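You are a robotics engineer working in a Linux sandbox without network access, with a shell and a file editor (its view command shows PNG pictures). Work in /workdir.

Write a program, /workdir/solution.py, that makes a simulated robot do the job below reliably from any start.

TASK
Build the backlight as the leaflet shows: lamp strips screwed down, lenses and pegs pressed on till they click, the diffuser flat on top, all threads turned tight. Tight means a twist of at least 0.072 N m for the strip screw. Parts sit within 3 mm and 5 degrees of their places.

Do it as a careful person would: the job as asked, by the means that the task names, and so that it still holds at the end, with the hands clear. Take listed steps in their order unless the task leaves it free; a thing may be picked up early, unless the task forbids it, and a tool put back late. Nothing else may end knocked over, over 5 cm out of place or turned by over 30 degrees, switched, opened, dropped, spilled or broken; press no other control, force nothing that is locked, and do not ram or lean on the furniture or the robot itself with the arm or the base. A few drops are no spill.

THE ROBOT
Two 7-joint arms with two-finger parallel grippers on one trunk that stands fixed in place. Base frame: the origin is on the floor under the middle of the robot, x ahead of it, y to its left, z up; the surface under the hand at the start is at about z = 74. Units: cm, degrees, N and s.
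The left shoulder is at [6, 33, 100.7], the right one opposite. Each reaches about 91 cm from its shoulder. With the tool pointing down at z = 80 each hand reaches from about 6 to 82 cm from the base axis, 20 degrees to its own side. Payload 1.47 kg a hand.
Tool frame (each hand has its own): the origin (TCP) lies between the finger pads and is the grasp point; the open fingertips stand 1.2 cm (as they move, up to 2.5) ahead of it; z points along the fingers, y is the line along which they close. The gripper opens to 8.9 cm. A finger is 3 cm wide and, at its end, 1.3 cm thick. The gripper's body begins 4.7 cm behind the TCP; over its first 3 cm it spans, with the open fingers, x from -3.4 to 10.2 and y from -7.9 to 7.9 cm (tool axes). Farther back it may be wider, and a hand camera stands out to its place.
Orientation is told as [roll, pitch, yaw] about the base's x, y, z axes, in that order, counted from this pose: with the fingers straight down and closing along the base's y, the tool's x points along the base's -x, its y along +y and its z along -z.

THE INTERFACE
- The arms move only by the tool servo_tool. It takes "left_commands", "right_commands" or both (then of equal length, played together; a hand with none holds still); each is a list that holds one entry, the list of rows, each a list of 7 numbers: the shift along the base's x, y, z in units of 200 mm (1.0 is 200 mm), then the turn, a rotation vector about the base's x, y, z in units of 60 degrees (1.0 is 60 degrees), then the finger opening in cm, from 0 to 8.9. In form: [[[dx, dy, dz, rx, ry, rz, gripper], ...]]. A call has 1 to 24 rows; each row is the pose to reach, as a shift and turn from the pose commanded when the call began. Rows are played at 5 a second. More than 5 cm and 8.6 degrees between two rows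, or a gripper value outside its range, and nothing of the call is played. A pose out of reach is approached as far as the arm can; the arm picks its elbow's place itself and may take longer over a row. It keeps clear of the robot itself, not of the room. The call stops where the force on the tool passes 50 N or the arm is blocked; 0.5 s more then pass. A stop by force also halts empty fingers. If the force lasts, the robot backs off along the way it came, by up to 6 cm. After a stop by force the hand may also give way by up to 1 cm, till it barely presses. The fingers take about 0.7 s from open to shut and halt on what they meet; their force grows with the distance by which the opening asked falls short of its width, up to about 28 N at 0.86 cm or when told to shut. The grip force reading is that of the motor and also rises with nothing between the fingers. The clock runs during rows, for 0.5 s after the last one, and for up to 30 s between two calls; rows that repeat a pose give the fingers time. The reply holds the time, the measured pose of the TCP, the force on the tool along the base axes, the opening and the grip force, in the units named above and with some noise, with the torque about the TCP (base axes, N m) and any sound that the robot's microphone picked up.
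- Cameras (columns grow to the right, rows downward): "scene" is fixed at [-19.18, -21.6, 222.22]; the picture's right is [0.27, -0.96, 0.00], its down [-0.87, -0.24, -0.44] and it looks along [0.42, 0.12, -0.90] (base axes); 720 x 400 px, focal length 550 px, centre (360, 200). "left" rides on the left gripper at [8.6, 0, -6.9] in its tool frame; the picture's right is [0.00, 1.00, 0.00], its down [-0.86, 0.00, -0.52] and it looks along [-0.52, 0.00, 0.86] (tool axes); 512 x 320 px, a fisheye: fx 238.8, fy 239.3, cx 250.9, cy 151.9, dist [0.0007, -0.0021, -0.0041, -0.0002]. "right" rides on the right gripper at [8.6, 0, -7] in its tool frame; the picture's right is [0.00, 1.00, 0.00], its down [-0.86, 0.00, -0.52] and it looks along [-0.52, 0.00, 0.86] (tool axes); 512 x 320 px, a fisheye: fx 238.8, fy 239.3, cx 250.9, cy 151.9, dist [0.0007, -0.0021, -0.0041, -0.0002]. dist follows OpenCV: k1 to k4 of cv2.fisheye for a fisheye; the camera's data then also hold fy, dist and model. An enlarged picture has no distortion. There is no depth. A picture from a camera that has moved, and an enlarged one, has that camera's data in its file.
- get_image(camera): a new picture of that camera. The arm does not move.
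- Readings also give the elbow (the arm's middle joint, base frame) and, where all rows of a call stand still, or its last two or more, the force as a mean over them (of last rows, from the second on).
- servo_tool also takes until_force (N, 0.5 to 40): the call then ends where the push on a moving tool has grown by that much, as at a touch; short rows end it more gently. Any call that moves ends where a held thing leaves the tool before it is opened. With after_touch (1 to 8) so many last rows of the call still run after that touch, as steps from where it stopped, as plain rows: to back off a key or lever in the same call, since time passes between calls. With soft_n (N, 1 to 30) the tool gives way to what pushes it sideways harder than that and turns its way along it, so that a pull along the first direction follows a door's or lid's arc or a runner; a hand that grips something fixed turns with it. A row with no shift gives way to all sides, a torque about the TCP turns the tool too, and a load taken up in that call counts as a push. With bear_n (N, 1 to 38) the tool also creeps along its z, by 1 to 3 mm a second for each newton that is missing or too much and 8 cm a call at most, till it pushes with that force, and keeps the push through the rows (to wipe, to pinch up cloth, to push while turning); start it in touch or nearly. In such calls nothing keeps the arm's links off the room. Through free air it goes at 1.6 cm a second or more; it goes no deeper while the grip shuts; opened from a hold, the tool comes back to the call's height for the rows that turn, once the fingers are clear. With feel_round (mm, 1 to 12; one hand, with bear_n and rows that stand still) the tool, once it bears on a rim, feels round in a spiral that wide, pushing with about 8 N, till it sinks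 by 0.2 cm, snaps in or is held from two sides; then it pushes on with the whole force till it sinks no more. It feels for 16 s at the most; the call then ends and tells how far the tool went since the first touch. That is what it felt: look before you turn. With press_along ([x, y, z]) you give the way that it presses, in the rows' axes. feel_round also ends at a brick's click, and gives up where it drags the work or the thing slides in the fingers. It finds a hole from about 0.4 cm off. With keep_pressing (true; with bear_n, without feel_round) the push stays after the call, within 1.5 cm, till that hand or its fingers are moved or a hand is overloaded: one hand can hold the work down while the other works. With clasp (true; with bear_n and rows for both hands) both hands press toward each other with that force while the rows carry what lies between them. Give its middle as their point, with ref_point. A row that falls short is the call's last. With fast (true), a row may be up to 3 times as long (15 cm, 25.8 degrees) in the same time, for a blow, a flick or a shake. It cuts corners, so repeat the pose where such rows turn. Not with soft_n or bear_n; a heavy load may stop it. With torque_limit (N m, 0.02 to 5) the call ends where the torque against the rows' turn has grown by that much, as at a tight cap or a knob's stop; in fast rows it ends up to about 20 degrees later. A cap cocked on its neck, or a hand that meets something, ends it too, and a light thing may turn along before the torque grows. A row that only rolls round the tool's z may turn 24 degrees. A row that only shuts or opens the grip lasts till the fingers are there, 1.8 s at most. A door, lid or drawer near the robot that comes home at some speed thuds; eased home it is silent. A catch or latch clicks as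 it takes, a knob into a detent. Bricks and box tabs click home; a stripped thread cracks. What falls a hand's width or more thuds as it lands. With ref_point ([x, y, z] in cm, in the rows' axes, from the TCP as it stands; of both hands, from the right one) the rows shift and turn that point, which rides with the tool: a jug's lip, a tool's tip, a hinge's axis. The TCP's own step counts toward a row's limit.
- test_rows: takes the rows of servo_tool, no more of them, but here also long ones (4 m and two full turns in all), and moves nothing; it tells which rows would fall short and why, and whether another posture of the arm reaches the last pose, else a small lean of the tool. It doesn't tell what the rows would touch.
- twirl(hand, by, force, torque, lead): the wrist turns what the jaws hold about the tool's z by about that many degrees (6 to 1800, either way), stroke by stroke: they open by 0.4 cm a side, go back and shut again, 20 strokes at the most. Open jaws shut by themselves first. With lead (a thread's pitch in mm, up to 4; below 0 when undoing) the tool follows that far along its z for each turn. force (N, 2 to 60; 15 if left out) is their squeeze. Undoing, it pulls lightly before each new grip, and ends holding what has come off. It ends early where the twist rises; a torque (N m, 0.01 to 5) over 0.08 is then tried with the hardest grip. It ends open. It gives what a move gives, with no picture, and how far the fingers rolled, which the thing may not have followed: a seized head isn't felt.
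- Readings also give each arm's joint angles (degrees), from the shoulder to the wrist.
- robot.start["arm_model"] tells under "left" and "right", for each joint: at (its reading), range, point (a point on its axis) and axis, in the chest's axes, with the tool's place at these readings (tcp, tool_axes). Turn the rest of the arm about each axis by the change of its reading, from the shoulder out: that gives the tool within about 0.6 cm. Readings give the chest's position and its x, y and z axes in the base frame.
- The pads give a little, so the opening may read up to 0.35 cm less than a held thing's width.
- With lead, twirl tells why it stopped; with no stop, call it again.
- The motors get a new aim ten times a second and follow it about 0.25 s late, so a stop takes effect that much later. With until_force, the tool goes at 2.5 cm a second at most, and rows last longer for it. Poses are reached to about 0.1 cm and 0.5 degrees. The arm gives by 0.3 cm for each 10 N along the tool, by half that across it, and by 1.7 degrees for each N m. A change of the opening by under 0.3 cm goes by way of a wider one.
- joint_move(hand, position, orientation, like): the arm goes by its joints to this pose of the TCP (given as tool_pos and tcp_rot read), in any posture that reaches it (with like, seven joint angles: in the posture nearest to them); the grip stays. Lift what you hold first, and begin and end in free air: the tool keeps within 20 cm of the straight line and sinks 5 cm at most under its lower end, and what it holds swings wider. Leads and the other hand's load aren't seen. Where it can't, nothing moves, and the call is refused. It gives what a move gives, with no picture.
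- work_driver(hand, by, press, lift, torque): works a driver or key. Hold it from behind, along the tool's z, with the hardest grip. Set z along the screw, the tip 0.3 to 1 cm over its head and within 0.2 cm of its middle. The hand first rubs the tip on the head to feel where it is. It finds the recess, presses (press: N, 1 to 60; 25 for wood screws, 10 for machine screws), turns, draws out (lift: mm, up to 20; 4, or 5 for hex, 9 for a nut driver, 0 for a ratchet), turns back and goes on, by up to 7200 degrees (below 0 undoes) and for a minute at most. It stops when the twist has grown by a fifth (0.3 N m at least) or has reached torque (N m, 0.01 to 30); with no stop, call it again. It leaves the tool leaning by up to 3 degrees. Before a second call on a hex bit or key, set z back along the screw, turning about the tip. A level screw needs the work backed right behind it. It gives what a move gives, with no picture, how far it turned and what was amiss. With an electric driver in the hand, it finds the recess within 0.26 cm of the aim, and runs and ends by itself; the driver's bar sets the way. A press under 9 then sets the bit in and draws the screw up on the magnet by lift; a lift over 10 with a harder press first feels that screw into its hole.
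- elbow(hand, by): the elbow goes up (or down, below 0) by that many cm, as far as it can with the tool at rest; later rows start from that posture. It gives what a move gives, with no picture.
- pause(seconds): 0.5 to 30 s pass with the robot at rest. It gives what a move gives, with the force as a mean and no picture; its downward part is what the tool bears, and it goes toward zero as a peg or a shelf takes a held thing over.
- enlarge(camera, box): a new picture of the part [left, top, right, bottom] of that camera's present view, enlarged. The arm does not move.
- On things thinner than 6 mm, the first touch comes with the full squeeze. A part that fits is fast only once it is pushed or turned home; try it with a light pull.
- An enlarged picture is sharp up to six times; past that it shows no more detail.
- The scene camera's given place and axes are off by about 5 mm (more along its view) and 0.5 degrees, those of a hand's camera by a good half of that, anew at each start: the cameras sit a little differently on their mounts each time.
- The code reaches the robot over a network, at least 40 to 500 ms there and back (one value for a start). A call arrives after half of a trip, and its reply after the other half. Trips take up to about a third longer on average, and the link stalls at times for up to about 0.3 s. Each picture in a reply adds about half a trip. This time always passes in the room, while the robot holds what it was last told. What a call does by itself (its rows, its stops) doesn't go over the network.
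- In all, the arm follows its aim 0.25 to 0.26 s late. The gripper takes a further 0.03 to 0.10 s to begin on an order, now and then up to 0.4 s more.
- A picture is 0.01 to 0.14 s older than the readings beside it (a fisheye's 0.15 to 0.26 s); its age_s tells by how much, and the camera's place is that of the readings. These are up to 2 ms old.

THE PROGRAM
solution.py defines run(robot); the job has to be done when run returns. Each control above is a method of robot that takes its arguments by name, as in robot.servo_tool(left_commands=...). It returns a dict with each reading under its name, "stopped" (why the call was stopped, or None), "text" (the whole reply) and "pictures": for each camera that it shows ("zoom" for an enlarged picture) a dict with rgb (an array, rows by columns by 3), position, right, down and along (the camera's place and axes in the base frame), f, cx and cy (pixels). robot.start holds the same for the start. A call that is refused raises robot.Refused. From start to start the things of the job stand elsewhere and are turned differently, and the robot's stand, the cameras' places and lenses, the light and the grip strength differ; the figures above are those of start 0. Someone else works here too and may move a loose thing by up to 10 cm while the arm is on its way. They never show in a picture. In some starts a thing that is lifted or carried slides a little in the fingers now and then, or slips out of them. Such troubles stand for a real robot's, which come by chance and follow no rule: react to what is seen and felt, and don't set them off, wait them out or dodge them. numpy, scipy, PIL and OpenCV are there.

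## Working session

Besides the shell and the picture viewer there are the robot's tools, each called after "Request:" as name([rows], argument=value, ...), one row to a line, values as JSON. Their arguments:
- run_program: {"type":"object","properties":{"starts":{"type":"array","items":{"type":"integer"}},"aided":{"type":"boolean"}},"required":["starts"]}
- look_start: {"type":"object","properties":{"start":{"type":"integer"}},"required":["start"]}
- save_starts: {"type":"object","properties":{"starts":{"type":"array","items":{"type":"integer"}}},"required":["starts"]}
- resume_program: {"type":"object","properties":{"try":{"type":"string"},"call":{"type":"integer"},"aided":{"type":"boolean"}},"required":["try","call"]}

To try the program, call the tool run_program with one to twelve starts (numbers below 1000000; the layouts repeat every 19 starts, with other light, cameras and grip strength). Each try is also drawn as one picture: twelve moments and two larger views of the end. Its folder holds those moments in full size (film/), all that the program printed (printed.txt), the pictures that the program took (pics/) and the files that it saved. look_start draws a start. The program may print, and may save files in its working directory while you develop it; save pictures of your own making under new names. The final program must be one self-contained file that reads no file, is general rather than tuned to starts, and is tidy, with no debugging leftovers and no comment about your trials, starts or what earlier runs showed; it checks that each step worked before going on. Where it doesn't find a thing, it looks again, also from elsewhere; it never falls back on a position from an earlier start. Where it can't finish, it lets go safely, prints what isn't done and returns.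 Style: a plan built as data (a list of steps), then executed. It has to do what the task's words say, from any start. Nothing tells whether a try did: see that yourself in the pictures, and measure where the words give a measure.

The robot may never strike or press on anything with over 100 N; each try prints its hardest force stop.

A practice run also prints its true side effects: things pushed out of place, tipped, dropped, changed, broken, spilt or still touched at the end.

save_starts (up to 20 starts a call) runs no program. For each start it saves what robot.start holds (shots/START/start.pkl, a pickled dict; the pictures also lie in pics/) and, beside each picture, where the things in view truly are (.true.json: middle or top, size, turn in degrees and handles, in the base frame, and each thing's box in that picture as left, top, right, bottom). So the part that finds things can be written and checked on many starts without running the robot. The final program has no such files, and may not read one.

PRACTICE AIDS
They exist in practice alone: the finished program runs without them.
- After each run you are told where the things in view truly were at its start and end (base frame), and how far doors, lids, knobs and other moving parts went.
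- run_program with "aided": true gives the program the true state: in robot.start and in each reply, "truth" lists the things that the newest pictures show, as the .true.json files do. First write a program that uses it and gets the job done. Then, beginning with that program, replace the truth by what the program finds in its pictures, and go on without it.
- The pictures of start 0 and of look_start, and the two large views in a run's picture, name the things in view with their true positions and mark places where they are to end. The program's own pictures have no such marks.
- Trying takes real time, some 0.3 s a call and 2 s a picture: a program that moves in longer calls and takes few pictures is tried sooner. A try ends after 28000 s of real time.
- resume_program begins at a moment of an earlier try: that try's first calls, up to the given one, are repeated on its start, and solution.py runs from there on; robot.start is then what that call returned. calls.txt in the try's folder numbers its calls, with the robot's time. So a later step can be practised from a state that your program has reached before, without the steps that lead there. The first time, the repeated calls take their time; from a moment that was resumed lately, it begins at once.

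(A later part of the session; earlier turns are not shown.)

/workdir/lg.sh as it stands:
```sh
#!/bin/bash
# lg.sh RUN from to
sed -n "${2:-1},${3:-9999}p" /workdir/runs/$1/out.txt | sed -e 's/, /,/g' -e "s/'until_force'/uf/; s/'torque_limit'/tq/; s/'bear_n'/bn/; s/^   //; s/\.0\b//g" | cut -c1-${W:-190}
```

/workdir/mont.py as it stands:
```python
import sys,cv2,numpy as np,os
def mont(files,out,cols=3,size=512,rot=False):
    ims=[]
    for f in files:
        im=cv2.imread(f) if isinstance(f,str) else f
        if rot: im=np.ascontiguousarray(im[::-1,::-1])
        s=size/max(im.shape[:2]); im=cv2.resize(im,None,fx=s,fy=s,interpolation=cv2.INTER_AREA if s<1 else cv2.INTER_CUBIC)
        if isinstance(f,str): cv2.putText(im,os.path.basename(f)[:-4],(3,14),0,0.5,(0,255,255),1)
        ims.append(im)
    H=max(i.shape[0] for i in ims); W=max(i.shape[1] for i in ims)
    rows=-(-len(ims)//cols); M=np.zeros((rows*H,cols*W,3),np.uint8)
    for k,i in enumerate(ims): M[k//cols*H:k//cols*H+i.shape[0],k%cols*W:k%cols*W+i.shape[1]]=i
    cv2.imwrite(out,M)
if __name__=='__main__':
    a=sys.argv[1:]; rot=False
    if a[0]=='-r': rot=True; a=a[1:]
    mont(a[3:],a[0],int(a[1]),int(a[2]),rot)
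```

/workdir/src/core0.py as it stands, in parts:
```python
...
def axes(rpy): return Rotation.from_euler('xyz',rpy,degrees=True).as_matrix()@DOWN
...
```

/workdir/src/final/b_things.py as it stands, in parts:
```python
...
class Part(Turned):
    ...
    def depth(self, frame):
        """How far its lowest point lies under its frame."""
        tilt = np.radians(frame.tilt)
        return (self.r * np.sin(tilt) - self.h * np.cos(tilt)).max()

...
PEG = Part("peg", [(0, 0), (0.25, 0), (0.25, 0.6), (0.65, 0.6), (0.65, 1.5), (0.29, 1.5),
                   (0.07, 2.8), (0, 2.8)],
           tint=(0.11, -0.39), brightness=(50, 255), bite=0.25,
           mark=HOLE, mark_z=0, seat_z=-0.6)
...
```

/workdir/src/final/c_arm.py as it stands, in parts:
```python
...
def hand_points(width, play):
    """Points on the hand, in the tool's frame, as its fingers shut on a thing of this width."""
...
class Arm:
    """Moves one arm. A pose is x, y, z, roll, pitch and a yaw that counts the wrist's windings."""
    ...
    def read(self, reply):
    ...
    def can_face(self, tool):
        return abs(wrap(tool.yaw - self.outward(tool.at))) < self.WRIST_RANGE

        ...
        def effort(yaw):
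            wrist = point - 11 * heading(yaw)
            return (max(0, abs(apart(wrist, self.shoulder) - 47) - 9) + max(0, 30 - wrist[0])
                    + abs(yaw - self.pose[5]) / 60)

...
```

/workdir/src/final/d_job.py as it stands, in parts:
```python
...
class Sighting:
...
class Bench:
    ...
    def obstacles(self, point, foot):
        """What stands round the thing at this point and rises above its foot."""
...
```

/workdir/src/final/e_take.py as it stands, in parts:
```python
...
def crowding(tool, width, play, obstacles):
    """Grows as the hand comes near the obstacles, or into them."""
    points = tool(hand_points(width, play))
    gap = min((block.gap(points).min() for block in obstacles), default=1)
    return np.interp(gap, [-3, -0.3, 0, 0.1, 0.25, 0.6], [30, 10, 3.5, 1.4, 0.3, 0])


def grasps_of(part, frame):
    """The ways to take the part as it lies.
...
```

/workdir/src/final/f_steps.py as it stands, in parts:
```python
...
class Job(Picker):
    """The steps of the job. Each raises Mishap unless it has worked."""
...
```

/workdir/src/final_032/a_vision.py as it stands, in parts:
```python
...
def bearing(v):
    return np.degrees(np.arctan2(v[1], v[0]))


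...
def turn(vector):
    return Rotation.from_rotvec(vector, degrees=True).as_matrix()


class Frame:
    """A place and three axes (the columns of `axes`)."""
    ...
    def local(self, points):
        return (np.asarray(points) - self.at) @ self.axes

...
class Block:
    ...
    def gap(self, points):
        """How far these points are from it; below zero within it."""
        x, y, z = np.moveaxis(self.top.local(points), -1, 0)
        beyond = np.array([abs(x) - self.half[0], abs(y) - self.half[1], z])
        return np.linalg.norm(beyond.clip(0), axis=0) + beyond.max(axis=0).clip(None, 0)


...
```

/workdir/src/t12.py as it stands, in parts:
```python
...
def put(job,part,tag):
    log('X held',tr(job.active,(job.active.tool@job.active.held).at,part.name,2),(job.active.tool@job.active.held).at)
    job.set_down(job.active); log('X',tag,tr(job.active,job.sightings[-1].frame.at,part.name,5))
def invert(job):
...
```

Request:
run_program(starts=[4,9,11,13,14,17,18,0,3,10,1,6], aided=true)

```text
start 4: the program ran to its end; ended at 1599 s after 825 calls; force stops 0; side effects: none; picture: runs/035_start4/film.png
truly, at the start (base frame, cm): backlight pan middle [42.3, -6.0, 76.0], turned -90.0 degrees; diffuser plate middle [45.0, -39.0, 77.1], turned -180.0 degrees; lamp strip middle [44.8, 35.7, 76.1], turned 0.0 degrees; lamp strip middle [44.8, 32.3, 76.1], turned 0.0 degrees; lamp lens middle [57.6, 30.3, 74.8], turned 156.0 degrees; lamp lens middle [27.9, 3.4, 74.4], turned 29.0 degrees; lamp lens middle [43.6, 23.0, 74.8], turned 2.0 degrees; lamp lens middle [35.8, 27.7, 74.8], turned 19.0 degrees; lamp lens middle [59.5, 5.4, 74.4], turned -29.0 degrees; lamp lens middle [43.8, 27.1, 74.8], turned 162.0 degrees; lamp lens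 middle [40.3, 23.5, 74.8], turned 90.0 degrees; lamp lens middle [41.2, 40.8, 74.4], turned -108.0 degrees; support peg middle [60.0, 15.4, 76.2], turned -9.0 degrees; support peg middle [62.8, 29.3, 75.4], turned 51.0 degrees; support peg middle [30.4, 16.8, 75.8], turned 127.0 degrees; support peg middle [56.9, 9.4, 75.4], turned 91.0 degrees
truly, at the end (base frame, cm): backlight pan middle [42.3, -5.9, 76.0], turned -91.0 degrees; diffuser plate middle [42.2, -5.8, 77.3], turned -91.0 degrees; lamp strip middle [37.8, -5.9, 75.4], turned -91.0 degrees; lamp strip middle [46.8, -6.0, 75.4], turned -91.0 degrees; lamp lens middle [38.0, 4.1, 75.6], turned 155.0 degrees; lamp lens middle [37.6, -15.9, 75.6], turned 99.0 degrees; lamp lens middle [37.7, -9.5, 75.6], turned 11.0 degrees; lamp lens middle [46.9, -2.4, 75.6], turned 58.0 degrees; lamp lens middle [46.6, -16.0, 75.6], turned -20.0 degrees; lamp lens middle [37.9, -2.3, 75.6], turned 171.0 degrees; lamp lens middle [46.7, -9.6, 75.6], turned 168.0 degrees; lamp lens middle [47.0, 4.0, 75.6], turned 51.0 degrees; support peg middle [42.2, -10.4, 75.7], turned -9.0 degrees; support peg middle [42.5, 6.6, 75.7], turned -39.0 degrees; support peg middle [42.4, -1.4, 75.7], turned -174.0 degrees; support peg middle [42.1, -18.4, 75.7], turned 90.0 degrees

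start 9: the program ran to its end; ended at 1388 s after 836 calls; force stops 0; side effects: none; picture: runs/035_start9/film.png
truly, at the start (base frame, cm): backlight pan middle [46.4, -15.3, 76.0], turned -90.0 degrees; diffuser plate middle [46.9, -48.9, 77.1], turned 177.0 degrees; lamp strip middle [49.8, 25.7, 76.1], turned 0.0 degrees; lamp strip middle [49.8, 22.3, 76.1], turned 0.0 degrees; lamp lens middle [37.1, 11.0, 74.8], turned 107.0 degrees; lamp lens middle [62.7, -14.7, 74.4], turned -155.0 degrees; lamp lens middle [48.9, 19.9, 74.8], turned 110.0 degrees; lamp lens middle [39.9, 30.1, 74.4], turned 3.0 degrees; lamp lens middle [32.4, 0.0, 74.4], turned -23.0 degrees; lamp lens middle [32.2, 13.0, 74.4], turned -35.0 degrees; lamp lens middle [37.4, 20.1, 74.8], turned -18.0 degrees; lamp lens middle [50.1, 29.6, 74.4], turned 140.0 degrees; support peg middle [63.0, 6.9, 75.8], turned -18.0 degrees; support peg middle [58.4, 29.5, 75.4], turned 34.0 degrees; support peg middle [65.7, 5.7, 76.2], turned 89.0 degrees; support peg middle [61.1, -8.6, 75.4], turned 102.0 degrees
truly, at the end (base frame, cm): backlight pan middle [47.3, -15.2, 76.0], turned -92.0 degrees; diffuser plate middle [47.2, -15.0, 77.3], turned -92.0 degrees; lamp strip middle [51.7, -15.3, 75.4], turned -92.0 degrees; lamp strip middle [42.8, -15.0, 75.4], turned -92.0 degrees; lamp lens middle [42.7, -18.6, 75.6], turned 86.0 degrees; lamp lens middle [42.5, -25.0, 75.6], turned -146.0 degrees; lamp lens middle [42.9, -11.4, 75.6], turned 109.0 degrees; lamp lens middle [52.0, -5.3, 75.5], turned -176.0 degrees; lamp lens middle [51.5, -25.3, 75.6], turned -44.0 degrees; lamp lens middle [51.6, -18.9, 75.6], turned -126.0 degrees; lamp lens middle [51.8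, -11.7, 75.6], turned 1.0 degrees; lamp lens middle [43.1, -5.0, 75.6], turned 138.0 degrees; diffuser rest middle [46.9, -48.9, 75.5], turned -93.0 degrees; yellow screen cloth middle [45.1, -74.9, 75.9]

start 11: the program ran to its end; ended at 1450 s after 892 calls; force stops 0; side effects: none; picture: runs/035_start11/film.png
truly, at the start (base frame, cm): backlight pan middle [42.3, -26.0, 76.0], turned -90.0 degrees; diffuser plate middle [43.9, -58.7, 77.1], turned -175.0 degrees; lamp strip middle [44.8, 15.7, 76.1], turned 0.0 degrees; lamp strip middle [44.8, 12.3, 76.1], turned 0.0 degrees; strip screw middle [29.0, 0.2, 75.3], turned 65.0 degrees; lamp lens middle [58.9, -9.3, 74.4], turned 130.0 degrees; lamp lens middle [35.6, 20.1, 74.4], turned -150.0 degrees; lamp lens middle [62.5, 12.3, 74.4], turned 0.0 degrees; lamp lens middle [49.6, 20.4, 74.4], turned -8.0 degrees; lamp lens middle [62.0, -5.0, 74.4], turned -39.0 degrees; lamp lens middle [28.1, -13.3, 74.4], turned 103.0 degrees; lamp lens middle [31.8, 6.1, 74.8], turned -123.0 degrees; lamp lens middle [46.0, 3.5, 74.8], turned -50.0 degrees; support peg middle [28.1, -18.4, 75.4], turned 25.0 degrees; support peg middle [57.8, -1.0, 75.8], turned -50.0 degrees; support peg middle [65.0, 1.8, 75.7], turned 24.0 degrees
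truly, at the end (base frame, cm): backlight pan middle [41.7, -26.2, 76.0], turned -91.0 degrees; diffuser plate middle [41.7, -26.1, 77.3], turned -91.0 degrees; lamp strip middle [37.2, -26.1, 75.4], turned -91.0 degrees; lamp strip middle [46.2, -26.2, 75.4], turned -91.0 degrees; strip screw middle [37.2, -26.1, 74.9], turned -136.0 degrees; lamp lens middle [37.1, -29.7, 75.6], turned -130.0 degrees; lamp lens middle [37.3, -16.1, 75.6], turned -150.0 degrees; lamp lens middle [46.3, -22.6, 75.6], turned -90.0 degrees; lamp lens middle [46.4, -16.2, 75.6], turned 172.0 degrees; lamp lens middle [46.1, -36.2, 75.6], turned -113.0 degrees; lamp lens middle [37.0, -36.1, 75.6], turned -168.0 degrees; lamp lens middle [37.2, -22.5, 75.6], turned -34.0 degrees; lamp lens middle [46.2, -29.8, 75.6], turned 38.0 degrees; support peg middle [41.5, -38.7, 75.7], turned 114.0 degrees; support peg middle [41.6, -30.7, 75.7], turned 49.0 degrees; support peg middle [41.8, -21.7, 75.7], turned -12.0 degrees

start 13: the program ran to its end; ended at 1610 s after 948 calls; force stops 1, the hardest at 50 N; side effects: none; picture: runs/035_start13/film.png
truly, at the start (base frame, cm): backlight pan middle [42.3, -21.0, 76.0], turned -90.0 degrees; diffuser plate middle [44.3, -52.9, 77.1], turned 177.0 degrees; lamp strip middle [44.8, 20.7, 76.1], turned 0.0 degrees; lamp strip middle [44.8, 17.3, 76.1], turned 0.0 degrees; strip screw middle [38.0, 26.3, 74.5], turned 100.0 degrees; lamp lens middle [32.5, 7.8, 74.8], turned -40.0 degrees; lamp lens middle [31.3, 2.3, 74.8], turned 123.0 degrees; lamp lens middle [49.7, 25.7, 74.4], turned -73.0 degrees; lamp lens middle [43.8, 8.4, 74.8], turned -105.0 degrees; lamp lens middle [27.4, -0.6, 74.4], turned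 -168.0 degrees; lamp lens middle [30.7, 13.1, 74.8], turned -154.0 degrees; lamp lens middle [63.6, -4.8, 74.4], turned 158.0 degrees; lamp lens middle [59.8, -21.4, 74.4], turned 103.0 degrees; support peg middle [27.0, 3.9, 75.4], turned 88.0 degrees; support peg middle [43.3, 24.6, 75.4], turned 24.0 degrees; support peg middle [27.3, -17.9, 75.4], turned -24.0 degrees
truly, at the end (base frame, cm): backlight pan middle [42.0, -20.5, 76.0], turned -91.0 degrees; diffuser plate middle [41.9, -20.4, 77.3], turned -91.0 degrees; lamp strip middle [46.5, -20.6, 75.4], turned -91.0 degrees; lamp strip middle [37.5, -20.4, 75.4], turned -91.0 degrees; lamp lens middle [37.6, -16.8, 75.6], turned -1.0 degrees; lamp lens middle [46.4, -24.2, 75.6], turned 122.0 degrees; lamp lens middle [46.8, -10.6, 75.6], turned 125.0 degrees; lamp lens middle [46.6, -17.0, 75.6], turned -103.0 degrees; lamp lens middle [37.4, -24.0, 75.6], turned 71.0 degrees; lamp lens middle [37.8, -10.4, 75.6], turned -83.0 degrees; lamp lens middle [46.3, -30.6, 75.6], turned -106.0 degrees; lamp lens middle [37.3, -30.4, 75.6], turned -48.0 degrees; support peg middle [42.2, -16.0, 75.7], turned 175.0 degrees; support peg middle [42.4, -8.0, 75.8], turned -158.0 degrees; support peg middle [41.7, -33.0, 75.7], turned -95.0 degrees; support peg middle [41.9, -25.0, 75.8], turned -105.0 degrees
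turn a screw tight: stopped in row 17 (right hand): the force on the tool passed its limit at 50 N (the readings are from after the stop); the commanded pose is now the measured one
press a lens on: it did not click

start 14: the program ran to its end; ended at 4171 s after 2710 calls; force stops 0; side effects: none; picture: runs/035_start14/film.png
truly, at the start (base frame, cm): backlight pan middle [40.2, -22.0, 76.0], turned -86.0 degrees; diffuser plate middle [45.8, -53.0, 77.1], turned -180.0 degrees; lamp strip middle [44.8, 20.7, 76.1], turned 0.0 degrees; lamp strip middle [44.8, 17.3, 76.1], turned 0.0 degrees; strip screw middle [41.9, 26.3, 74.5], turned -164.0 degrees; lamp lens middle [45.6, 25.3, 74.4], turned -122.0 degrees; lamp lens middle [37.3, 24.6, 74.4], turned -166.0 degrees; lamp lens middle [44.9, 14.3, 74.8], turned -25.0 degrees; lamp lens middle [56.5, -3.5, 74.4], turned 122.0 degrees; lamp lens middle [32.9, 13.7, 74.8], turned -133.0 degrees; lamp lens middle [58.8, 23.7, 74.4], turned -101.0 degrees; lamp lens middle [46.3, 8.4, 74.8], turned 8.0 degrees; lamp lens middle [32.3, 1.4, 74.8], turned -101.0 degrees; support peg middle [62.4, 13.2, 74.6], turned 89.0 degrees; support peg middle [55.9, -23.9, 75.4], turned 0.0 degrees; support peg middle [59.8, -19.3, 75.4], turned 170.0 degrees
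truly, at the end (base frame, cm): backlight pan middle [40.7, -21.5, 76.0], turned -88.0 degrees; diffuser plate middle [45.8, -53.0, 77.1], turned -180.0 degrees; lamp strip middle [45.2, -21.3, 75.4], turned -88.0 degrees; lamp strip middle [36.2, -21.6, 75.4], turned -88.0 degrees; strip screw middle [45.2, -21.4, 74.9], turned -37.0 degrees; lamp lens middle [44.9, -11.3, 75.6], turned 60.0 degrees; lamp lens middle [35.9, -11.6, 75.6], turned -164.0 degrees; lamp lens middle [36.1, -18.0, 75.6], turned -83.0 degrees; lamp lens middle [36.5, -31.6, 75.6], turned 64.0 degrees; lamp lens middle [45.3, -24.9, 75.6], turned -121.0 degrees; lamp lens middle [45.1, -17.7, 75.6], turned -99.0 degrees; lamp lens middle [36.3, -25.2, 75.6], turned -78.0 degrees; lamp lens middle [45.5, -31.3, 75.6], turned -10.0 degrees; support peg middle [40.7, -12.9, 75.5], turned 145.0 degrees; support peg middle [40.8, -26.0, 75.7], turned -6.0 degrees; support peg middle [40.5, -17.0, 75.7], turned 123.0 degrees
press a peg in: none could be taken upright
press a peg in: none could be taken upright
press a peg in: none could be taken upright
press a peg in: none could be taken upright
press a peg in: none could be taken upright
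press a peg in: none could be taken upright
press a peg in: none could be taken upright
press a peg in: the fingers did not shut on the thing as they should
Not done: press a peg in
Not done: lay the diffuser on top
Not done: seat the diffuser between the guides

start 17: the program ran to its end; ended at 1882 s after 1028 calls; force stops 0; side effects: none; picture: runs/035_start17/film.png
truly, at the start (base frame, cm): backlight pan middle [37.3, -26.0, 76.0], turned -90.0 degrees; diffuser plate middle [38.5, -58.4, 77.1], turned -174.0 degrees; lamp strip middle [39.8, 15.7, 76.1], turned 0.0 degrees; lamp strip middle [39.8, 12.3, 76.1], turned 0.0 degrees; lamp lens middle [54.3, 0.2, 74.8], turned -31.0 degrees; lamp lens middle [35.4, 3.8, 74.8], turned -116.0 degrees; lamp lens middle [23.5, -23.4, 74.4], turned 1.0 degrees; lamp lens middle [51.6, -11.4, 74.4], turned -170.0 degrees; lamp lens middle [26.5, -3.0, 74.8], turned -55.0 degrees; lamp lens middle [58.7, -0.9, 74.4], turned 58.0 degrees; lamp lens middle [52.2, -19.3, 74.4], turned 91.0 degrees; lamp lens middle [57.1, 7.3, 74.4], turned 136.0 degrees; support peg middle [22.0, -12.8, 75.4], turned 82.0 degrees; support peg middle [22.6, -17.9, 75.4], turned 136.0 degrees; support peg middle [39.8, 21.5, 75.4], turned 139.0 degrees; support peg middle [56.4, 19.6, 75.4], turned -101.0 degrees
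truly, at the end (base frame, cm): backlight pan middle [37.4, -26.3, 76.0], turned -91.0 degrees; diffuser plate middle [37.4, -26.2, 77.3], turned -91.0 degrees; lamp strip middle [32.9, -26.2, 75.4], turned -91.0 degrees; lamp strip middle [41.9, -26.4, 75.4], turned -91.0 degrees; lamp lens middle [42.0, -22.8, 75.6], turned -72.0 degrees; lamp lens middle [33.1, -16.2, 75.6], turned -86.0 degrees; lamp lens middle [32.7, -36.2, 75.6], turned -68.0 degrees; lamp lens middle [32.9, -29.8, 75.6], turned -91.0 degrees; lamp lens middle [41.9, -30.0, 75.6], turned 31.0 degrees; lamp lens middle [33.0, -22.6, 75.6], turned -33.0 degrees; lamp lens middle [41.7, -36.4, 75.6], turned -76.0 degrees; lamp lens middle [42.1, -16.4, 75.6], turned 46.0 degrees; support peg middle [37.4, -30.8, 75.7], turned 1.0 degrees; support peg middle [37.2, -38.8, 75.7], turned -146.0 degrees; support peg middle [37.7, -13.8, 75.7], turned -163.0 degrees; diffuser rest middle [38.5, -58.4, 75.5], turned -84.0 degrees
lay a lamp strip on its pins: the right hand lost what it held
lay a lamp strip on its pins: the right hand lost what it held
press a lens on: the right hand lost what it held

start 18: the program ran to its end; ended at 2337 s after 1017 calls; force stops 0; side effects: none; picture: runs/035_start18/film.png
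truly, at the start (base frame, cm): backlight pan middle [42.3, -6.0, 76.0], turned -90.0 degrees; diffuser plate middle [44.1, -38.9, 77.1], turned 174.0 degrees; lamp strip middle [44.8, 35.7, 76.1], turned 0.0 degrees; lamp strip middle [44.8, 32.3, 76.1], turned 0.0 degrees; lamp lens middle [59.0, 8.9, 74.4], turned -143.0 degrees; lamp lens middle [27.7, 20.7, 74.4], turned 173.0 degrees; lamp lens middle [56.9, 3.5, 74.4], turned -151.0 degrees; lamp lens middle [31.1, 22.4, 74.8], turned -89.0 degrees; lamp lens middle [28.2, 8.1, 74.4], turned -73.0 degrees; lamp lens middle [33.7, 39.5, 74.4], turned 142.0 degrees; lamp lens middle [60.2, 13.1, 74.4], turned -8.0 degrees; lamp lens middle [28.4, 1.8, 74.4], turned -84.0 degrees; support peg middle [62.0, 22.8, 75.4], turned -149.0 degrees; support peg middle [58.3, -4.3, 75.4], turned 9.0 degrees; support peg middle [63.2, 16.4, 75.4], turned 96.0 degrees; support peg middle [62.3, 34.6, 75.4], turned -171.0 degrees
truly, at the end (base frame, cm): backlight pan middle [42.2, -6.1, 76.0], turned -90.0 degrees; diffuser plate middle [44.1, -38.9, 77.1], turned 174.0 degrees; lamp strip middle [46.7, -6.1, 75.4], turned -90.0 degrees; lamp strip middle [37.7, -6.1, 75.4], turned -90.0 degrees; strip screw middle [50.6, 16.3, 74.8], turned -44.0 degrees; lamp lens middle [59.0, 8.9, 74.4], turned -143.0 degrees; lamp lens middle [27.7, 20.7, 74.4], turned 173.0 degrees; lamp lens middle [56.9, 3.5, 74.4], turned -151.0 degrees; lamp lens middle [31.4, 22.3, 74.8], turned -88.0 degrees; lamp lens middle [28.2, 8.1, 74.4], turned -73.0 degrees; lamp lens middle [33.7, 39.5, 74.4], turned 142.0 degrees; lamp lens middle [60.2, 13.1, 74.4], turned -8.0 degrees; lamp lens middle [28.4, 1.8, 74.4], turned -84.0 degrees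; support peg middle [62.0, 22.8, 75.4], turned -149.0 degrees; support peg middle [58.3, -4.3, 75.4], turned 9.0 degrees; support peg middle [63.2, 16.4, 75.4], turned 96.0 degrees
start a screw by hand: the fingers did not shut on the thing as they should
start a screw by hand: the fingers could not get round it
start a screw by hand: the fingers could not get round it
start a screw by hand: the fingers could not get round it
start a screw by hand: no loose one was found
start a screw by hand: the fingers could not get round it
start a screw by hand: the fingers could not get round it
start a screw by hand: the fingers could not get round it
Not done: start a screw by hand
Not done: spin a screw down
Not done: spin a screw down
Not done: turn a screw tight
Not done: turn a screw tight
Not done: put the screwdriver back
Not done: press a lens on
Not done: press a lens on
Not done: press a lens on
Not done: press a lens on
Not done: press a lens on
Not done: press a lens on
Not done: press a lens on
Not done: press a lens on
Not done: press a peg in
Not done: press a peg in
Not done: press a peg in
Not done: press a peg in
Not done: lay the diffuser on top
Not done: seat the diffuser between the guides

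start 0: the program ran to its end; ended at 1388 s after 832 calls; force stops 0; side effects: none; picture: runs/035_start0/film.png
truly, at the start (base frame, cm): backlight pan middle [37.3, -11.0, 76.0], turned -90.0 degrees; diffuser plate middle [38.9, -43.9, 77.1], turned 172.0 degrees; lamp strip middle [39.8, 30.7, 76.1], turned 0.0 degrees; lamp strip middle [39.8, 27.3, 76.1], turned 0.0 degrees; strip screw middle [28.8, 34.3, 74.5], turned -133.0 degrees; strip screw middle [26.6, 12.7, 74.9], turned 28.0 degrees; lamp lens middle [49.5, 34.4, 74.4], turned 59.0 degrees; lamp lens middle [23.0, -7.0, 74.4], turned -157.0 degrees; lamp lens middle [43.4, 34.0, 74.4], turned -55.0 degrees; lamp lens middle [45.9, 9.3, 74.4], turned -82.0 degrees; lamp lens middle [31.5, 23.8, 74.8], turned 164.0 degrees; lamp lens middle [22.7, 0.4, 74.4], turned 117.0 degrees; lamp lens middle [22.4, 18.4, 74.4], turned -49.0 degrees; lamp lens middle [54.0, -2.3, 74.4], turned 121.0 degrees; support peg middle [58.5, 6.6, 75.4], turned -50.0 degrees; support peg middle [56.8, 29.6, 75.4], turned 64.0 degrees
truly, at the end (base frame, cm): backlight pan middle [37.2, -11.4, 76.0], turned -92.0 degrees; diffuser plate middle [37.2, -11.3, 77.3], turned -92.0 degrees; lamp strip middle [41.7, -11.5, 75.4], turned -92.0 degrees; lamp strip middle [32.7, -11.3, 75.4], turned -92.0 degrees; strip screw middle [41.7, -11.5, 74.9], turned -161.0 degrees; strip screw middle [32.7, -11.3, 74.9], turned 72.0 degrees; lamp lens middle [42.0, -1.5, 75.6], turned -123.0 degrees; lamp lens middle [32.4, -21.3, 75.6], turned -79.0 degrees; lamp lens middle [33.0, -1.3, 75.6], turned -57.0 degrees; lamp lens middle [41.6, -15.1, 75.6], turned -51.0 degrees; lamp lens middle [41.8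, -7.9, 75.6], turned -156.0 degrees; lamp lens middle [32.6, -14.9, 75.6], turned -174.0 degrees; lamp lens middle [32.8, -7.7, 75.6], turned -141.0 degrees; lamp lens middle [41.4, -21.5, 75.6], turned 131.0 degrees; support peg middle [37.1, -15.9, 75.7], turned -142.0 degrees; support peg middle [37.6, 1.1, 75.7], turned -27.0 degrees

start 3: the program ran to its end; ended at 3822 s after 2556 calls; force stops 0; side effects: none; picture: runs/035_start3/film.png
truly, at the start (base frame, cm): backlight pan middle [42.4, -9.8, 76.0], turned -89.0 degrees; diffuser plate middle [45.8, -43.0, 77.1], turned -180.0 degrees; lamp strip middle [44.8, 30.7, 76.1], turned 0.0 degrees; lamp strip middle [44.8, 27.3, 76.1], turned 0.0 degrees; strip screw middle [44.0, 19.2, 74.9], turned 173.0 degrees; lamp lens middle [47.8, 33.9, 74.4], turned -156.0 degrees; lamp lens middle [27.8, 31.7, 74.4], turned -126.0 degrees; lamp lens middle [27.7, 13.8, 74.4], turned 124.0 degrees; lamp lens middle [32.3, 22.3, 74.8], turned 16.0 degrees; lamp lens middle [27.6, -8.5, 74.4], turned -159.0 degrees; lamp lens middle [40.7, 24.8, 74.8], turned -90.0 degrees; lamp lens middle [62.1, 18.6, 74.4], turned 152.0 degrees; lamp lens middle [31.4, 12.3, 74.8], turned 172.0 degrees; support peg middle [65.9, 22.1, 75.0], turned 143.0 degrees; support peg middle [59.7, 13.0, 75.8], turned -18.0 degrees; support peg middle [60.0, -6.7, 75.4], turned 149.0 degrees
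truly, at the end (base frame, cm): backlight pan middle [42.5, -10.4, 76.0], turned -90.0 degrees; diffuser plate middle [45.8, -43.0, 77.1], turned -180.0 degrees; lamp strip middle [46.9, -10.5, 75.4], turned -90.0 degrees; lamp strip middle [37.9, -10.4, 75.4], turned -90.0 degrees; lamp lens middle [47.0, -0.5, 75.6], turned 24.0 degrees; lamp lens middle [38.0, -0.4, 75.6], turned 144.0 degrees; lamp lens middle [37.9, -14.0, 75.6], turned -146.0 degrees; lamp lens middle [47.0, -6.9, 75.6], turned -64.0 degrees; lamp lens middle [37.9, -20.4, 75.6], turned 121.0 degrees; lamp lens middle [37.9, -6.8, 75.6], turned -88.0 degrees; lamp lens middle [46.9, -14.1, 75.6], turned 61.0 degrees; lamp lens middle [46.9, -20.5, 75.7], turned 170.0 degrees; support peg middle [42.6, -1.6, 75.5], turned -4.0 degrees; support peg middle [42.5, -5.9, 75.7], turned -150.0 degrees; support peg middle [42.4, -14.9, 75.7], turned -162.0 degrees; support peg middle [42.5, 2.1, 75.7], turned 150.0 degrees
press a peg in: the fingers could not get round it
press a peg in: none could be taken upright
press a peg in: none could be taken upright
press a peg in: none could be taken upright
press a peg in: none could be taken upright
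press a peg in: none could be taken upright
press a peg in: the fingers did not shut on the thing as they should
press a peg in: none could be taken upright
Not done: press a peg in
Not done: lay the diffuser on top
Not done: seat the diffuser between the guides

start 10: the program ran to its end; ended at 3925 s after 2592 calls; force stops 0; side effects: none; picture: runs/035_start10/film.png
truly, at the start (base frame, cm): backlight pan middle [38.2, -25.2, 76.0], turned -91.0 degrees; diffuser plate middle [42.4, -58.5, 77.1], turned 175.0 degrees; lamp strip middle [44.8, 15.7, 76.1], turned 0.0 degrees; lamp strip middle [44.8, 12.3, 76.1], turned 0.0 degrees; strip screw middle [43.2, 7.1, 74.9], turned -149.0 degrees; lamp lens middle [27.4, 15.1, 74.4], turned 75.0 degrees; lamp lens middle [57.6, 19.4, 74.4], turned 42.0 degrees; lamp lens middle [34.9, 21.1, 74.4], turned -131.0 degrees; lamp lens middle [61.6, -21.8, 74.4], turned -168.0 degrees; lamp lens middle [27.8, 11.2, 74.4], turned -21.0 degrees; lamp lens middle [53.4, 21.2, 74.4], turned 98.0 degrees; lamp lens middle [44.7, 20.1, 74.4], turned 172.0 degrees; lamp lens middle [61.9, -30.8, 74.4], turned 80.0 degrees; support peg middle [54.8, -15.1, 75.4], turned 143.0 degrees; support peg middle [62.3, 0.3, 74.6], turned 89.0 degrees; support peg middle [29.9, 20.8, 75.4], turned 44.0 degrees
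truly, at the end (base frame, cm): backlight pan middle [37.6, -25.2, 76.0], turned -93.0 degrees; diffuser plate middle [42.4, -58.5, 77.1], turned 175.0 degrees; lamp strip middle [42.1, -25.4, 75.4], turned -93.0 degrees; lamp strip middle [33.1, -25.0, 75.4], turned -93.0 degrees; strip screw middle [33.1, -25.0, 74.9], turned -150.0 degrees; lamp lens middle [41.9, -29.0, 75.6], turned -16.0 degrees; lamp lens middle [33.3, -21.4, 75.6], turned 40.0 degrees; lamp lens middle [33.6, -15.0, 75.6], turned -73.0 degrees; lamp lens middle [41.6, -35.4, 75.6], turned -59.0 degrees; lamp lens middle [32.9, -28.6, 75.6], turned -114.0 degrees; lamp lens middle [42.6, -15.5, 75.6], turned 6.0 degrees; lamp lens middle [42.3, -21.9, 75.6], turned 170.0 degrees; lamp lens middle [32.6, -35.0, 75.6], turned 140.0 degrees; support peg middle [37.3, -29.7, 75.7], turned 131.0 degrees; support peg middle [38.1, -16.6, 75.5], turned -18.0 degrees; support peg middle [38.1, -12.7, 75.8], turned 32.0 degrees
press a peg in: no loose one was found
press a peg in: none could be taken upright
press a peg in: none could be taken upright
press a peg in: none could be taken upright
press a peg in: none could be taken upright
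press a peg in: none could be taken upright
press a peg in: none could be taken upright
press a peg in: none could be taken upright
Not done: press a peg in
Not done: lay the diffuser on top
Not done: seat the diffuser between the guides

start 1: the program ran to its end; ended at 554 s after 305 calls; force stops 0; side effects: none; picture: runs/035_start1/film.png
truly, at the start (base frame, cm): backlight pan middle [39.3, -5.4, 76.0], turned -92.0 degrees; diffuser plate middle [42.7, -38.1, 77.1], turned -177.0 degrees; lamp strip middle [44.8, 35.7, 76.1], turned 0.0 degrees; lamp strip middle [44.8, 32.3, 76.1], turned 0.0 degrees; strip screw middle [56.2, 0.3, 74.5], turned -38.0 degrees; lamp lens middle [42.9, 28.9, 74.8], turned 131.0 degrees; lamp lens middle [57.9, 6.5, 74.4], turned 131.0 degrees; lamp lens middle [50.9, 41.0, 74.4], turned -19.0 degrees; lamp lens middle [56.9, 11.2, 74.4], turned -135.0 degrees; lamp lens middle [61.8, 30.5, 74.4], turned -32.0 degrees; lamp lens middle [27.5, 34.0, 74.4], turned -130.0 degrees; lamp lens middle [62.8, 26.0, 74.4], turned -67.0 degrees; lamp lens middle [57.8, 39.6, 74.4], turned 11.0 degrees; support peg middle [46.3, 41.0, 75.4], turned -58.0 degrees; support peg middle [32.0, 39.7, 75.4], turned 138.0 degrees; support peg middle [42.4, 24.2, 75.8], turned 96.0 degrees
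truly, at the end (base frame, cm): backlight pan middle [39.3, -5.4, 76.0], turned -92.0 degrees; diffuser plate middle [42.7, -38.1, 77.1], turned -177.0 degrees; lamp strip middle [43.8, -5.5, 75.4], turned -92.0 degrees; lamp strip middle [44.8, 32.1, 76.1], turned 0.0 degrees; strip screw middle [65.7, 12.2, 74.9], turned 58.0 degrees; lamp lens middle [43.9, -1.9, 75.6], turned -20.0 degrees; lamp lens middle [57.9, 6.5, 74.4], turned 131.0 degrees; lamp lens middle [50.9, 41.0, 74.4], turned -19.0 degrees; lamp lens middle [56.9, 11.2, 74.4], turned -135.0 degrees; lamp lens middle [43.5, -15.5, 75.6], turned 51.0 degrees; lamp lens middle [27.5, 34.0, 74.4], turned -130.0 degrees; lamp lens middle [62.8, 26.0, 74.4], turned -67.0 degrees; lamp lens middle [44.1, 4.5, 75.6], turned 163.0 degrees; support peg middle [46.3, 41.0, 75.4], turned -58.0 degrees; support peg middle [32.0, 39.7, 75.4], turned 138.0 degrees; support peg middle [42.4, 24.2, 75.8], turned 96.0 degrees

start 6: the program ran to its end; ended at 631 s after 344 calls; force stops 0; side effects: none; picture: runs/035_start6/film.png
truly, at the start (base frame, cm): backlight pan middle [47.3, -16.0, 76.0], turned -90.0 degrees; diffuser plate middle [47.5, -48.5, 77.1], turned 174.0 degrees; lamp strip middle [49.8, 25.7, 76.1], turned 0.0 degrees; lamp strip middle [49.8, 22.3, 76.1], turned 0.0 degrees; lamp lens middle [68.5, 9.5, 74.4], turned 134.0 degrees; lamp lens middle [49.5, 13.6, 74.8], turned -73.0 degrees; lamp lens middle [61.9, 1.7, 74.4], turned -124.0 degrees; lamp lens middle [66.2, -6.9, 74.4], turned 35.0 degrees; lamp lens middle [42.0, 13.9, 74.8], turned 67.0 degrees; lamp lens middle [40.0, 29.6, 74.4], turned -72.0 degrees; lamp lens middle [32.9, 1.0, 74.4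], turned 17.0 degrees; lamp lens middle [35.1, 18.9, 74.8], turned 91.0 degrees; support peg middle [32.2, -3.5, 75.4], turned -112.0 degrees; support peg middle [65.6, -14.1, 75.4], turned 124.0 degrees; support peg middle [66.5, 15.2, 75.4], turned 124.0 degrees; support peg middle [65.7, -27.7, 75.4], turned 0.0 degrees
truly, at the end (base frame, cm): backlight pan middle [47.3, -16.0, 76.0], turned -90.0 degrees; diffuser plate middle [47.5, -48.5, 77.1], turned 174.0 degrees; lamp strip middle [51.8, -16.0, 75.4], turned -90.0 degrees; lamp strip middle [49.8, 22.1, 76.1], turned -1.0 degrees; strip screw middle [64.5, -2.8, 74.5], turned -153.0 degrees; lamp lens middle [68.5, 9.5, 74.4], turned 134.0 degrees; lamp lens middle [49.5, 13.6, 74.8], turned -73.0 degrees; lamp lens middle [61.9, 1.7, 74.4], turned -124.0 degrees; lamp lens middle [66.2, -6.9, 74.4], turned 35.0 degrees; lamp lens middle [51.8, -12.4, 75.6], turned -76.0 degrees; lamp lens middle [51.8, -6.0, 75.6], turned 103.0 degrees; lamp lens middle [32.9, 1.0, 74.4], turned 17.0 degrees; lamp lens middle [51.8, -26.0, 75.6], turned 0.0 degrees; support peg middle [32.2, -3.5, 75.4], turned -112.0 degrees; support peg middle [65.6, -14.1, 75.4], turned 124.0 degrees; support peg middle [66.5, 15.2, 75.4], turned 124.0 degrees
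```

```bash
cd /workdir; for s in 4 9 11 13 17 0; do echo "== $s"; grep -E "stroke|MISHAP|SHORT|REFUSED|seat |nudged" runs/035_start$s/out.txt | cut -c1-170; done
```

```text
== 4
   stroke 13.18 True depth 0.36 [-0.13, 4.52, 0.29] [0.3, 0.7, 0.6]
   stroke 38.31 True depth 0.37 [-0.2, -4.47, 0.28] [0.5, 0.8, 0.3]
== seat the diffuser between the guides ()
   seat [0.14, 0.17, 0.0] 0.12 -0.03
== 9
   REFUSED right [58.87, -6.61, 89.41, -0.0, -19.2, -22.8] [37.4, 20.1, -7.3, 107.6, -19.2, 42.5, 66.7] [64.28, -8.05, 76.96, 23.05, 2.91, 171.24] right hand would fall s
   stroke 73.53 True depth 0.35 [0.16, 4.89, 0.3] [-0.3, 0.8, 0.4]
   stroke 32.47 True depth 0.37 [-0.16, -4.33, 0.28] [0.2, 0.6, 0.1]
== seat the diffuser between the guides ()
   seat [0.24, 0.19, 0.0] 0.17 -0.03
== 11
   stroke 43.64 True depth 0.39 [0.04, 4.71, 0.26] [-0.2, -0.4, 0.7]
   stroke 44.42 True depth 0.38 [-0.06, -4.22, 0.27] [-0.2, 0.5, 0.3]
== seat the diffuser between the guides ()
   seat [0.06, -0.12, 0.0] 0.29 0.02
== 13
   stroke 132.23 False depth 0.49 [-0.33, 5.16, 0.16] [1.2, 1.4, 7.5]
   stroke 131.98 False depth 0.36 [-0.29, 4.93, 0.29] [0.0, 1.9, 7.5]
!! MISHAP turn a screw tight stopped in row 17 (right hand): the force on the tool passed its limit at 50 N (the readings are from after the stop); the commanded pose is 
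   stroke 32.8 True depth 0.36 [-0.25, 4.7, 0.29] [0.5, -0.6, 1.1]
   stroke 18.27 True depth 0.35 [-0.12, -4.47, 0.3] [0.4, 0.8, 0.3]
!! MISHAP press a lens on it did not click
== seat the diffuser between the guides ()
   seat [0.2, 0.15, 0.0] -0.0 -0.02
== 17
!! MISHAP lay a lamp strip on its pins the right hand lost what it held
!! MISHAP lay a lamp strip on its pins the right hand lost what it held
   stroke 88.54 True depth 0.36 [0.15, 4.7, 0.29] [0.5, 0.6, 0.2]
   stroke 50.8 True depth 0.36 [-0.02, -4.45, 0.29] [0.8, 0.1, 0.9]
!! MISHAP press a lens on the right hand lost what it held
   REFUSED left [27.7, -19.15, 88.95, 0.0, -19.1, -132.6] [66.5, 18.7, -5.3, 108.6, 26.3, 49.4, -87.7] [23.48, -23.36, 77.06, 0.0, 0.0, -180.0] left hand would fall short
   REFUSED left [27.7, -19.15, 88.95, 0.0, -19.1, -132.6] [66.5, 18.7, -5.3, 108.6, 26.3, 49.4, -87.7] [23.19, -23.41, 77.06, 0.0, 0.0, -170.0] left hand would fall short
   REFUSED left [27.7, -19.15, 88.95, 0.0, -19.1, -132.6] [66.5, 18.7, -5.3, 108.6, 26.3, 49.4, -87.7] [23.48, -23.36, 77.06, 0.0, 0.0, -190.0] left hand would fall short
== seat the diffuser between the guides ()
   seat [0.09, 0.02, 0.0] 0.37 0.0
== 0
   REFUSED left [31.13, 39.88, 89.38, 0.0, -18.7, -116.9] [-133.4, 59.6, 115.2, 149.6, -34.8, 79.0, -102.7] [28.79, 35.19, 77.14, 0.0, 0.0, -90.0] left hand would fall sh
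   REFUSED left [31.13, 39.88, 89.38, 0.0, -18.7, -116.9] [-133.4, 59.6, 115.2, 149.6, -34.8, 79.0, -102.7] [29.0, 35.47, 77.14, 0.0, 0.0, -100.0] left hand would fall sh
   stroke 87.91 True depth 0.38 [0.09, 4.7, 0.27] [0.9, 0.0, 0.4]
   stroke 42.91 True depth 0.4 [-0.02, -4.44, 0.25] [-0.4, 0.1, 0.0]
   REFUSED right [46.37, 3.61, 88.88, 0.0, -18.8, 91.9] [47.8, 13.0, -10.4, 118.1, 27.2, 41.0, -73.5] [45.88, 9.85, 77.08, 0.0, -46.0, -90.0] right hand would fall short:
   REFUSED right [46.37, 3.61, 88.88, 0.0, -18.8, 91.9] [47.8, 13.0, -10.4, 118.1, 27.2, 41.0, -73.5] [45.88, 9.63, 77.04, 0.0, -38.0, -90.0] right hand would fall short:
== seat the diffuser between the guides ()
   seat [0.13, -0.11, 0.0] 0.06 -0.03
```

```bash
cd /workdir; for s in 14; do n=$(grep -n "== press a peg" runs/035_start$s/out.txt | sed -n 4p | cut -d: -f1); W=200 ./lg.sh 035_start$s $n $((n+60)); done
```

```text
== press a peg in ((12.5,0),)
identify peg [135] [0.29] [45.54,-35.05,75.99] y40.4 t21
scan peg [146] [0.76] [62.04,13.23,74.68] y-0.7 t90 TRUE [62.4,13.2] [73.8,75.5] 89 90
  seen screw 
 true [(41.9,26.3,74,0),(58.4,2.2,74.4,0),(44.9,-21.3,78.2,3),(45.2,-21.4,74.4,0),(35.9,-21.9,78.2,1),(36.4,-21.7,74.4,0)]
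  seen lens 
 true [(45.6,25.3,74,0),(37.3,24.6,74,0),(44.9,14.4,74.4,0),(56.5,-3.5,74,0),(32.9,13.8,74.4,0),(58.8,23.7,74,0),(46.3,8.5,74.4,0),(32.3,1.4,74.4,0),(32.3,1.5,74.4,0),(44.7,-11.1,79,1),(44.9,-11.3,75.
  seen peg 0.71L*
 true [(62.4,13.2,73.8,90),(55.9,-23.9,74,0),(59.8,-19.3,74,0),(40.8,-17.3,78.3,2),(40.6,-17,74.3,3),(41,-25.9,78.2,1),(40.8,-26,74.3,0),(40.5,-17,74.3,2)]
identify peg [148] [0.86] [62.09,13.29,74.68] y-0.7 t90 TRUE [62.4,13.2] [73.8,75.5] 89 90
grasp left move yaw -0.72 lean -30 at [-1.18,-0,2.08] play 0.8 cost 2.58 crowd 0.08 refused 0
sight peg [149] [0.82] [62.06,13.22,74.68] y-0.7 t90 d [-0.03,-0.06,0] TRUE [62.4,13.2] [73.8,75.5] 89 90
   fits [(90,0.79),(91,0.8),(90,0.45),(90,0.45)]
hover peg [148,149] [0.81,0.78] [62.06,13.25,74.69] y179.2 t91 d [-0.03,-0.04,0.01] TRUE [62.4,13.2] [73.8,75.5] 89 90
> l {uf: 4} [61.47,13.22,78.5,0.1,-29.8,-0.7] F [-0.6,0.1,0.1] w 2.09 
settled 2 [0.02,-0,-0.06,0,-0.1,-0.02]
> l {uf: 3} [62.11,13.24,77.06,0,-29.9,-0.7] F [-0.5,-0.5,-0.4] w 2.09 
settled 0 [-0.06,0.01,0.02,0,-0.1,-0.02]
grasp 1.27 1.3 [-1.22,-0,2.03]
> l {uf: 4.5} [61.99,13.33,80.09,0.1,-30,-0.8] F [0.4,-0.4,-0.2] w 1.27 
> l {uf: 3} [40.38,-13.09,78.9,0.2,-30.2,71.6] F [-0.2,-0.1,-0.2] w 1.27 
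> l {uf: 2} [40.24,-13.05,77.81,0.2,-30.2,71.6] F [0.9,0.5,0.1] w 1.27 STOP
identify peg [150] [0.77] [40.27,-12.97,75.56] y70.7 t90 TRUE [40.4,-12.8] [74.9,76.2] 162 90
grasp right move yaw -109.31 lean 0 at [0,0,2.18] play 0.8 cost 1.57 crowd 0 refused 0
sight peg [151] [0.67] [40.28,-12.93,75.56] y70.7 t90 d [0.02,0.04,0] TRUE [40.4,-12.8] [74.9,76.2] 162 90
   fits [(90,0.72),(90,0.72),(90,0.53),(91,0.52)]
hover peg [150,151] [0.7,0.67] [40.28,-12.93,75.56] y71.1 t90 d [0.02,0.04,0] TRUE [40.4,-12.8] [74.9,76.2] 162 90
> r {uf: 4} [40.44,-12.85,79.27,0.1,0.4,-109.4] F [0.1,-0.2,0.9] w 2.09 
settled 4 [0.04,0.03,0.01,0.2,-0.2,-0.31]
> r {uf: 3} [40.29,-12.99,77.63,-0.2,0.1,-109.5] F [0.1,-0.2,-0.1] w 2.09 
settled 1 [-0.01,0.03,-0.01,0.2,-0.2,0.19]
grasp 1.32 1.3 [-0.02,0,2.19]
> r {uf: 4.5} [40.27,-12.83,80.74,-0.1,-0.3,-109.5] F [0.8,0,-0.1] w 1.32 
> r {uf: 3} [40.31,-12.96,78.79,0.1,0,-104.7] F [-0.2,0.3,0.4] w 1.32 
> r {uf: 2} [40.32,-12.99,77.71,0.1,0,-104.7] F [0.4,0.1,0.6] w 1.32 STOP
identify peg [152] [0.76] [40.28,-13,75.56] y74.9 t90 TRUE [40.4,-12.8] [74.9,76.2] 166 90
grasp right move yaw -105.13 lean 0 at [0,0,2.18] play 0.8 cost 1.52 crowd 0 refused 0
sight peg [153] [0.67] [40.3,-12.94,75.56] y74.9 t90 d [0.03,0.05,0] TRUE [40.4,-12.8] [74.9,76.2] 166 90
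   fits [(90,0.69),(90,0.69),(90,0.53),(91,0.53)]
hover peg [152,153] [0.57,0.66] [40.3,-12.95,75.56] y75.4 t90 d [0.03,0.05,0] TRUE [40.4,-12.8] [74.9,76.2] 166 90
> r {uf: 4} [40.2,-12.95,79.17,-0.1,0.1,-105.1] F [-0.2,-0.3,0.1] w 2.02 
settled 4 [-0.04,-0.04,0,0.3,-0.3,-0.03]
> r {uf: 3} [40.37,-12.86,77.73,0,-0.1,-105.1] F [1,0.9,0.3] w 2.02 
settled 1 [0.05,-0.03,-0.02,-0.1,0.1,-0.03]
grasp 1.27 1.3 [0.01,-0,2.2]
> r {uf: 4.5} [40.23,-13.05,80.71,0.1,-0.1,-105.1] F [0.5,1.2,0] w 1.27 
> r {uf: 3} [40.3,-12.81,78.82,0.1,-0.1,-104.6] F [0.6,0.3,0.4] w 1.27 
> r {uf: 2} [40.34,-12.87,77.73,0,-0.1,-104.7] F [-0.4,-0.3,0.5] w 1.27 STOP
identify peg [154] [0.76] [40.34,-12.89,75.56] y74.1 t90 TRUE [40.4,-12.7] [74.9,76.2] 165 90
grasp right move yaw -105.93 lean 0 at [0,0,2.18] play 0.8 cost 1.52 crowd 0 refused 0
sight peg [155] [0.66] [40.36,-12.87,75.56] y74.1 t90 d [0.02,0.02,0] TRUE [40.4,-12.7] [74.9,76.2] 165 90
   fits [(90,0.7),(90,0.7),(90,0.52),(91,0.55)]
hover peg [154,155] [0.73,0.66] [40.36,-12.87,75.56] y74.6 t90 d [0.02,0.01,0] TRUE [40.4,-12.7] [74.9,76.2] 165 90
> r {uf: 4} [40.44,-12.8,79.22,0.1,0,-106.1] F [0.2,-0.6,0.4] w 2.14 
settled 3 [-0.03,0.03,-0.02,-0.2,0,0.17]
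> r {uf: 3} [40.39,-12.91,77.8,0.1,0,-106.1] F [0.7,-0.5,1.8] w 2.14 
settled 1 [-0.03,-0.02,0.02,0.3,0,-0.23]
grasp 1.33 1.3 [0.03,0,2.16]
> r {uf: 4.5} [40.48,-12.8,80.71,-0.2,0,-105.7] F [-0.2,-0.2,0.1] w 1.33 
> r {uf: 3} [40.28,-12.99,78.69,-0.1,0.1,-104.9] F [-0.5,-0.1,0.5] w 1.33 
> r {uf: 2} [40.16,-12.96,77.76,-0.1,0.2,-104.9] F [-0.3,-0.5,0.7] w 1.33 STOP
```

```bash
cd /workdir; cat dv.py; cat > off.py <<'E'
# offline Job from a run's states.txt
import numpy as np, sys, pickle, glob
src=''.join(open(f).read() for f in sorted(glob.glob('/workdir/src/final/[a-g]_*.py')))
src='\n'.join(l for l in src.split('\n') if not l.endswith('#D'))
exec(src)
def mkjob(run,idx=-1):
    n,S=eval(open(f'/workdir/runs/{run}/states.txt').read().strip().split('\n')[idx].replace('np.float64',''))
    job=Job.__new__(Job); F=lambda f:Frame(f[0],np.array(f[1])); sh=lambda n:globals()[n.upper()]
    arms=[]
    for side in 'left','right':
        a=Arm.__new__(Arm); a.side=side; a.sign=1 if side=='left' else -1; a.shoulder=np.array([6,33*a.sign,100.7]); a.pose=np.array([40,0,90,0,0,0.]); a.load=None; a.reaches=lambda *t:True; arms.append(a)
    job.left,job.right=job.arms=arms; job.active=getattr(job,S['active']); job.table=S['table']; job.pan=F(S['pan']); job.mat=F(S['mat']); job.cradle=S['cradle'] and F(S['cradle'])
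    job.fitted=[(sh(n),p) for n,p in S['fitted']]; job.sightings=[Sighting(sh(n),F(f),l) for n,f,l in S['sightings']]; job.mistaken=[]
    return job
E
python3 - <<'E'
exec(open('off.py').read())
job=mkjob('035_start14')
fr=Frame([40.28,-12.93,75.56],turn(Z*71)@turn(Y*90))
print(job.pan.local(fr.at), bearing(fr.axes[:,2]))
obs=job.obstacles(fr.at,fr.at[2]-PEG.depth(fr))
for g in grasps_of(PEG,fr):
    if g.purpose=='hand over':
        pts=g.tool(hand_points(g.width,g.play))
        print(g.tool.yaw,g.cost,g.play,crowding(g.tool,g.width,g.play,obs),[(a.can_face(g.tool),round(job.effort(a,g,job.pan([12.5,0,0])),2)) for a in job.arms])
        for b in obs:
            d=b.gap(pts)
            if d.min()<0.6: print('   ',job.pan.local(b.top.at).round(2),b.half,d.min().round(2),job.pan.local(pts[d.argmin()]).round(2))
E
```

```text
import sys,pickle,glob,time,os; sys.path.insert(0,'/workdir')
for _f in sorted(glob.glob('/workdir/src/final/[a-f]_*.py')): exec(compile(open(_f).read(),_f,'exec'))
from mont import mont
def log(*a): pass
def note(*a): pass
def bgr(view,g=0.6): return np.ascontiguousarray((255*(view.rgb/255)**g).astype(np.uint8)[...,::-1])
def draw(view,shape,frame,im=None,col=(0,0,255),g=0.6):
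    im=bgr(view,g) if im is None else im
    P,_=shape.edges(frame.local(view.camera.at))
    for u,v in view.project(frame(P)):
        if abs(u)<2000 and abs(v)<2000: cv2.circle(im,(int(u*16),int(v*16)),18,col,-1,cv2.LINE_AA,4)
    return im
def loadall(f):
    out=[]
    if not os.path.exists(f): return out
    with open(f,'rb') as h:
        while True:
            try: out.append(pickle.load(h))
            except Exception: return out
def rundir(run): return glob.glob(f'/workdir/runs/{run}')[0] if '_' in run else run
class Pics:
    def __init__(s,run): s.d={p['id']:p for p in loadall(rundir(run)+'/pics.pkl')}; s.fits=loadall(rundir(run)+'/fits.pkl')
    def __getitem__(s,i):
        p=dict(s.d[i]); p['rgb']=cv2.imdecode(p['rgb'],1); return View(p,p['fix'] if np.ndim(p['fix']) else np.zeros(6))
def shape_of(n): return Drawing(circles=[(*h,.25) for h in PAN_HOLES]) if n=='PAN_MARKS' else globals()[n.upper()]
[-8.55099252  0.06580646  0.64669098] 71.00000000000001
-109.0 -0.04999999999999993 0.8 12.104569511922644 [(np.True_, np.float64(0.62)), (np.True_, np.float64(1.02))]
    [-4.5  0.   2.2] [0.65 0.65] -0.58 [-4.51 -0.07  0.23]
-109.0 0.3500000000000001 0.4 11.131482794706539 [(np.True_, np.float64(0.62)), (np.True_, np.float64(1.02))]
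    [-4.5  0.   2.2] [0.65 0.65] -0.45 [-4.71 -0.15  1.23]
```

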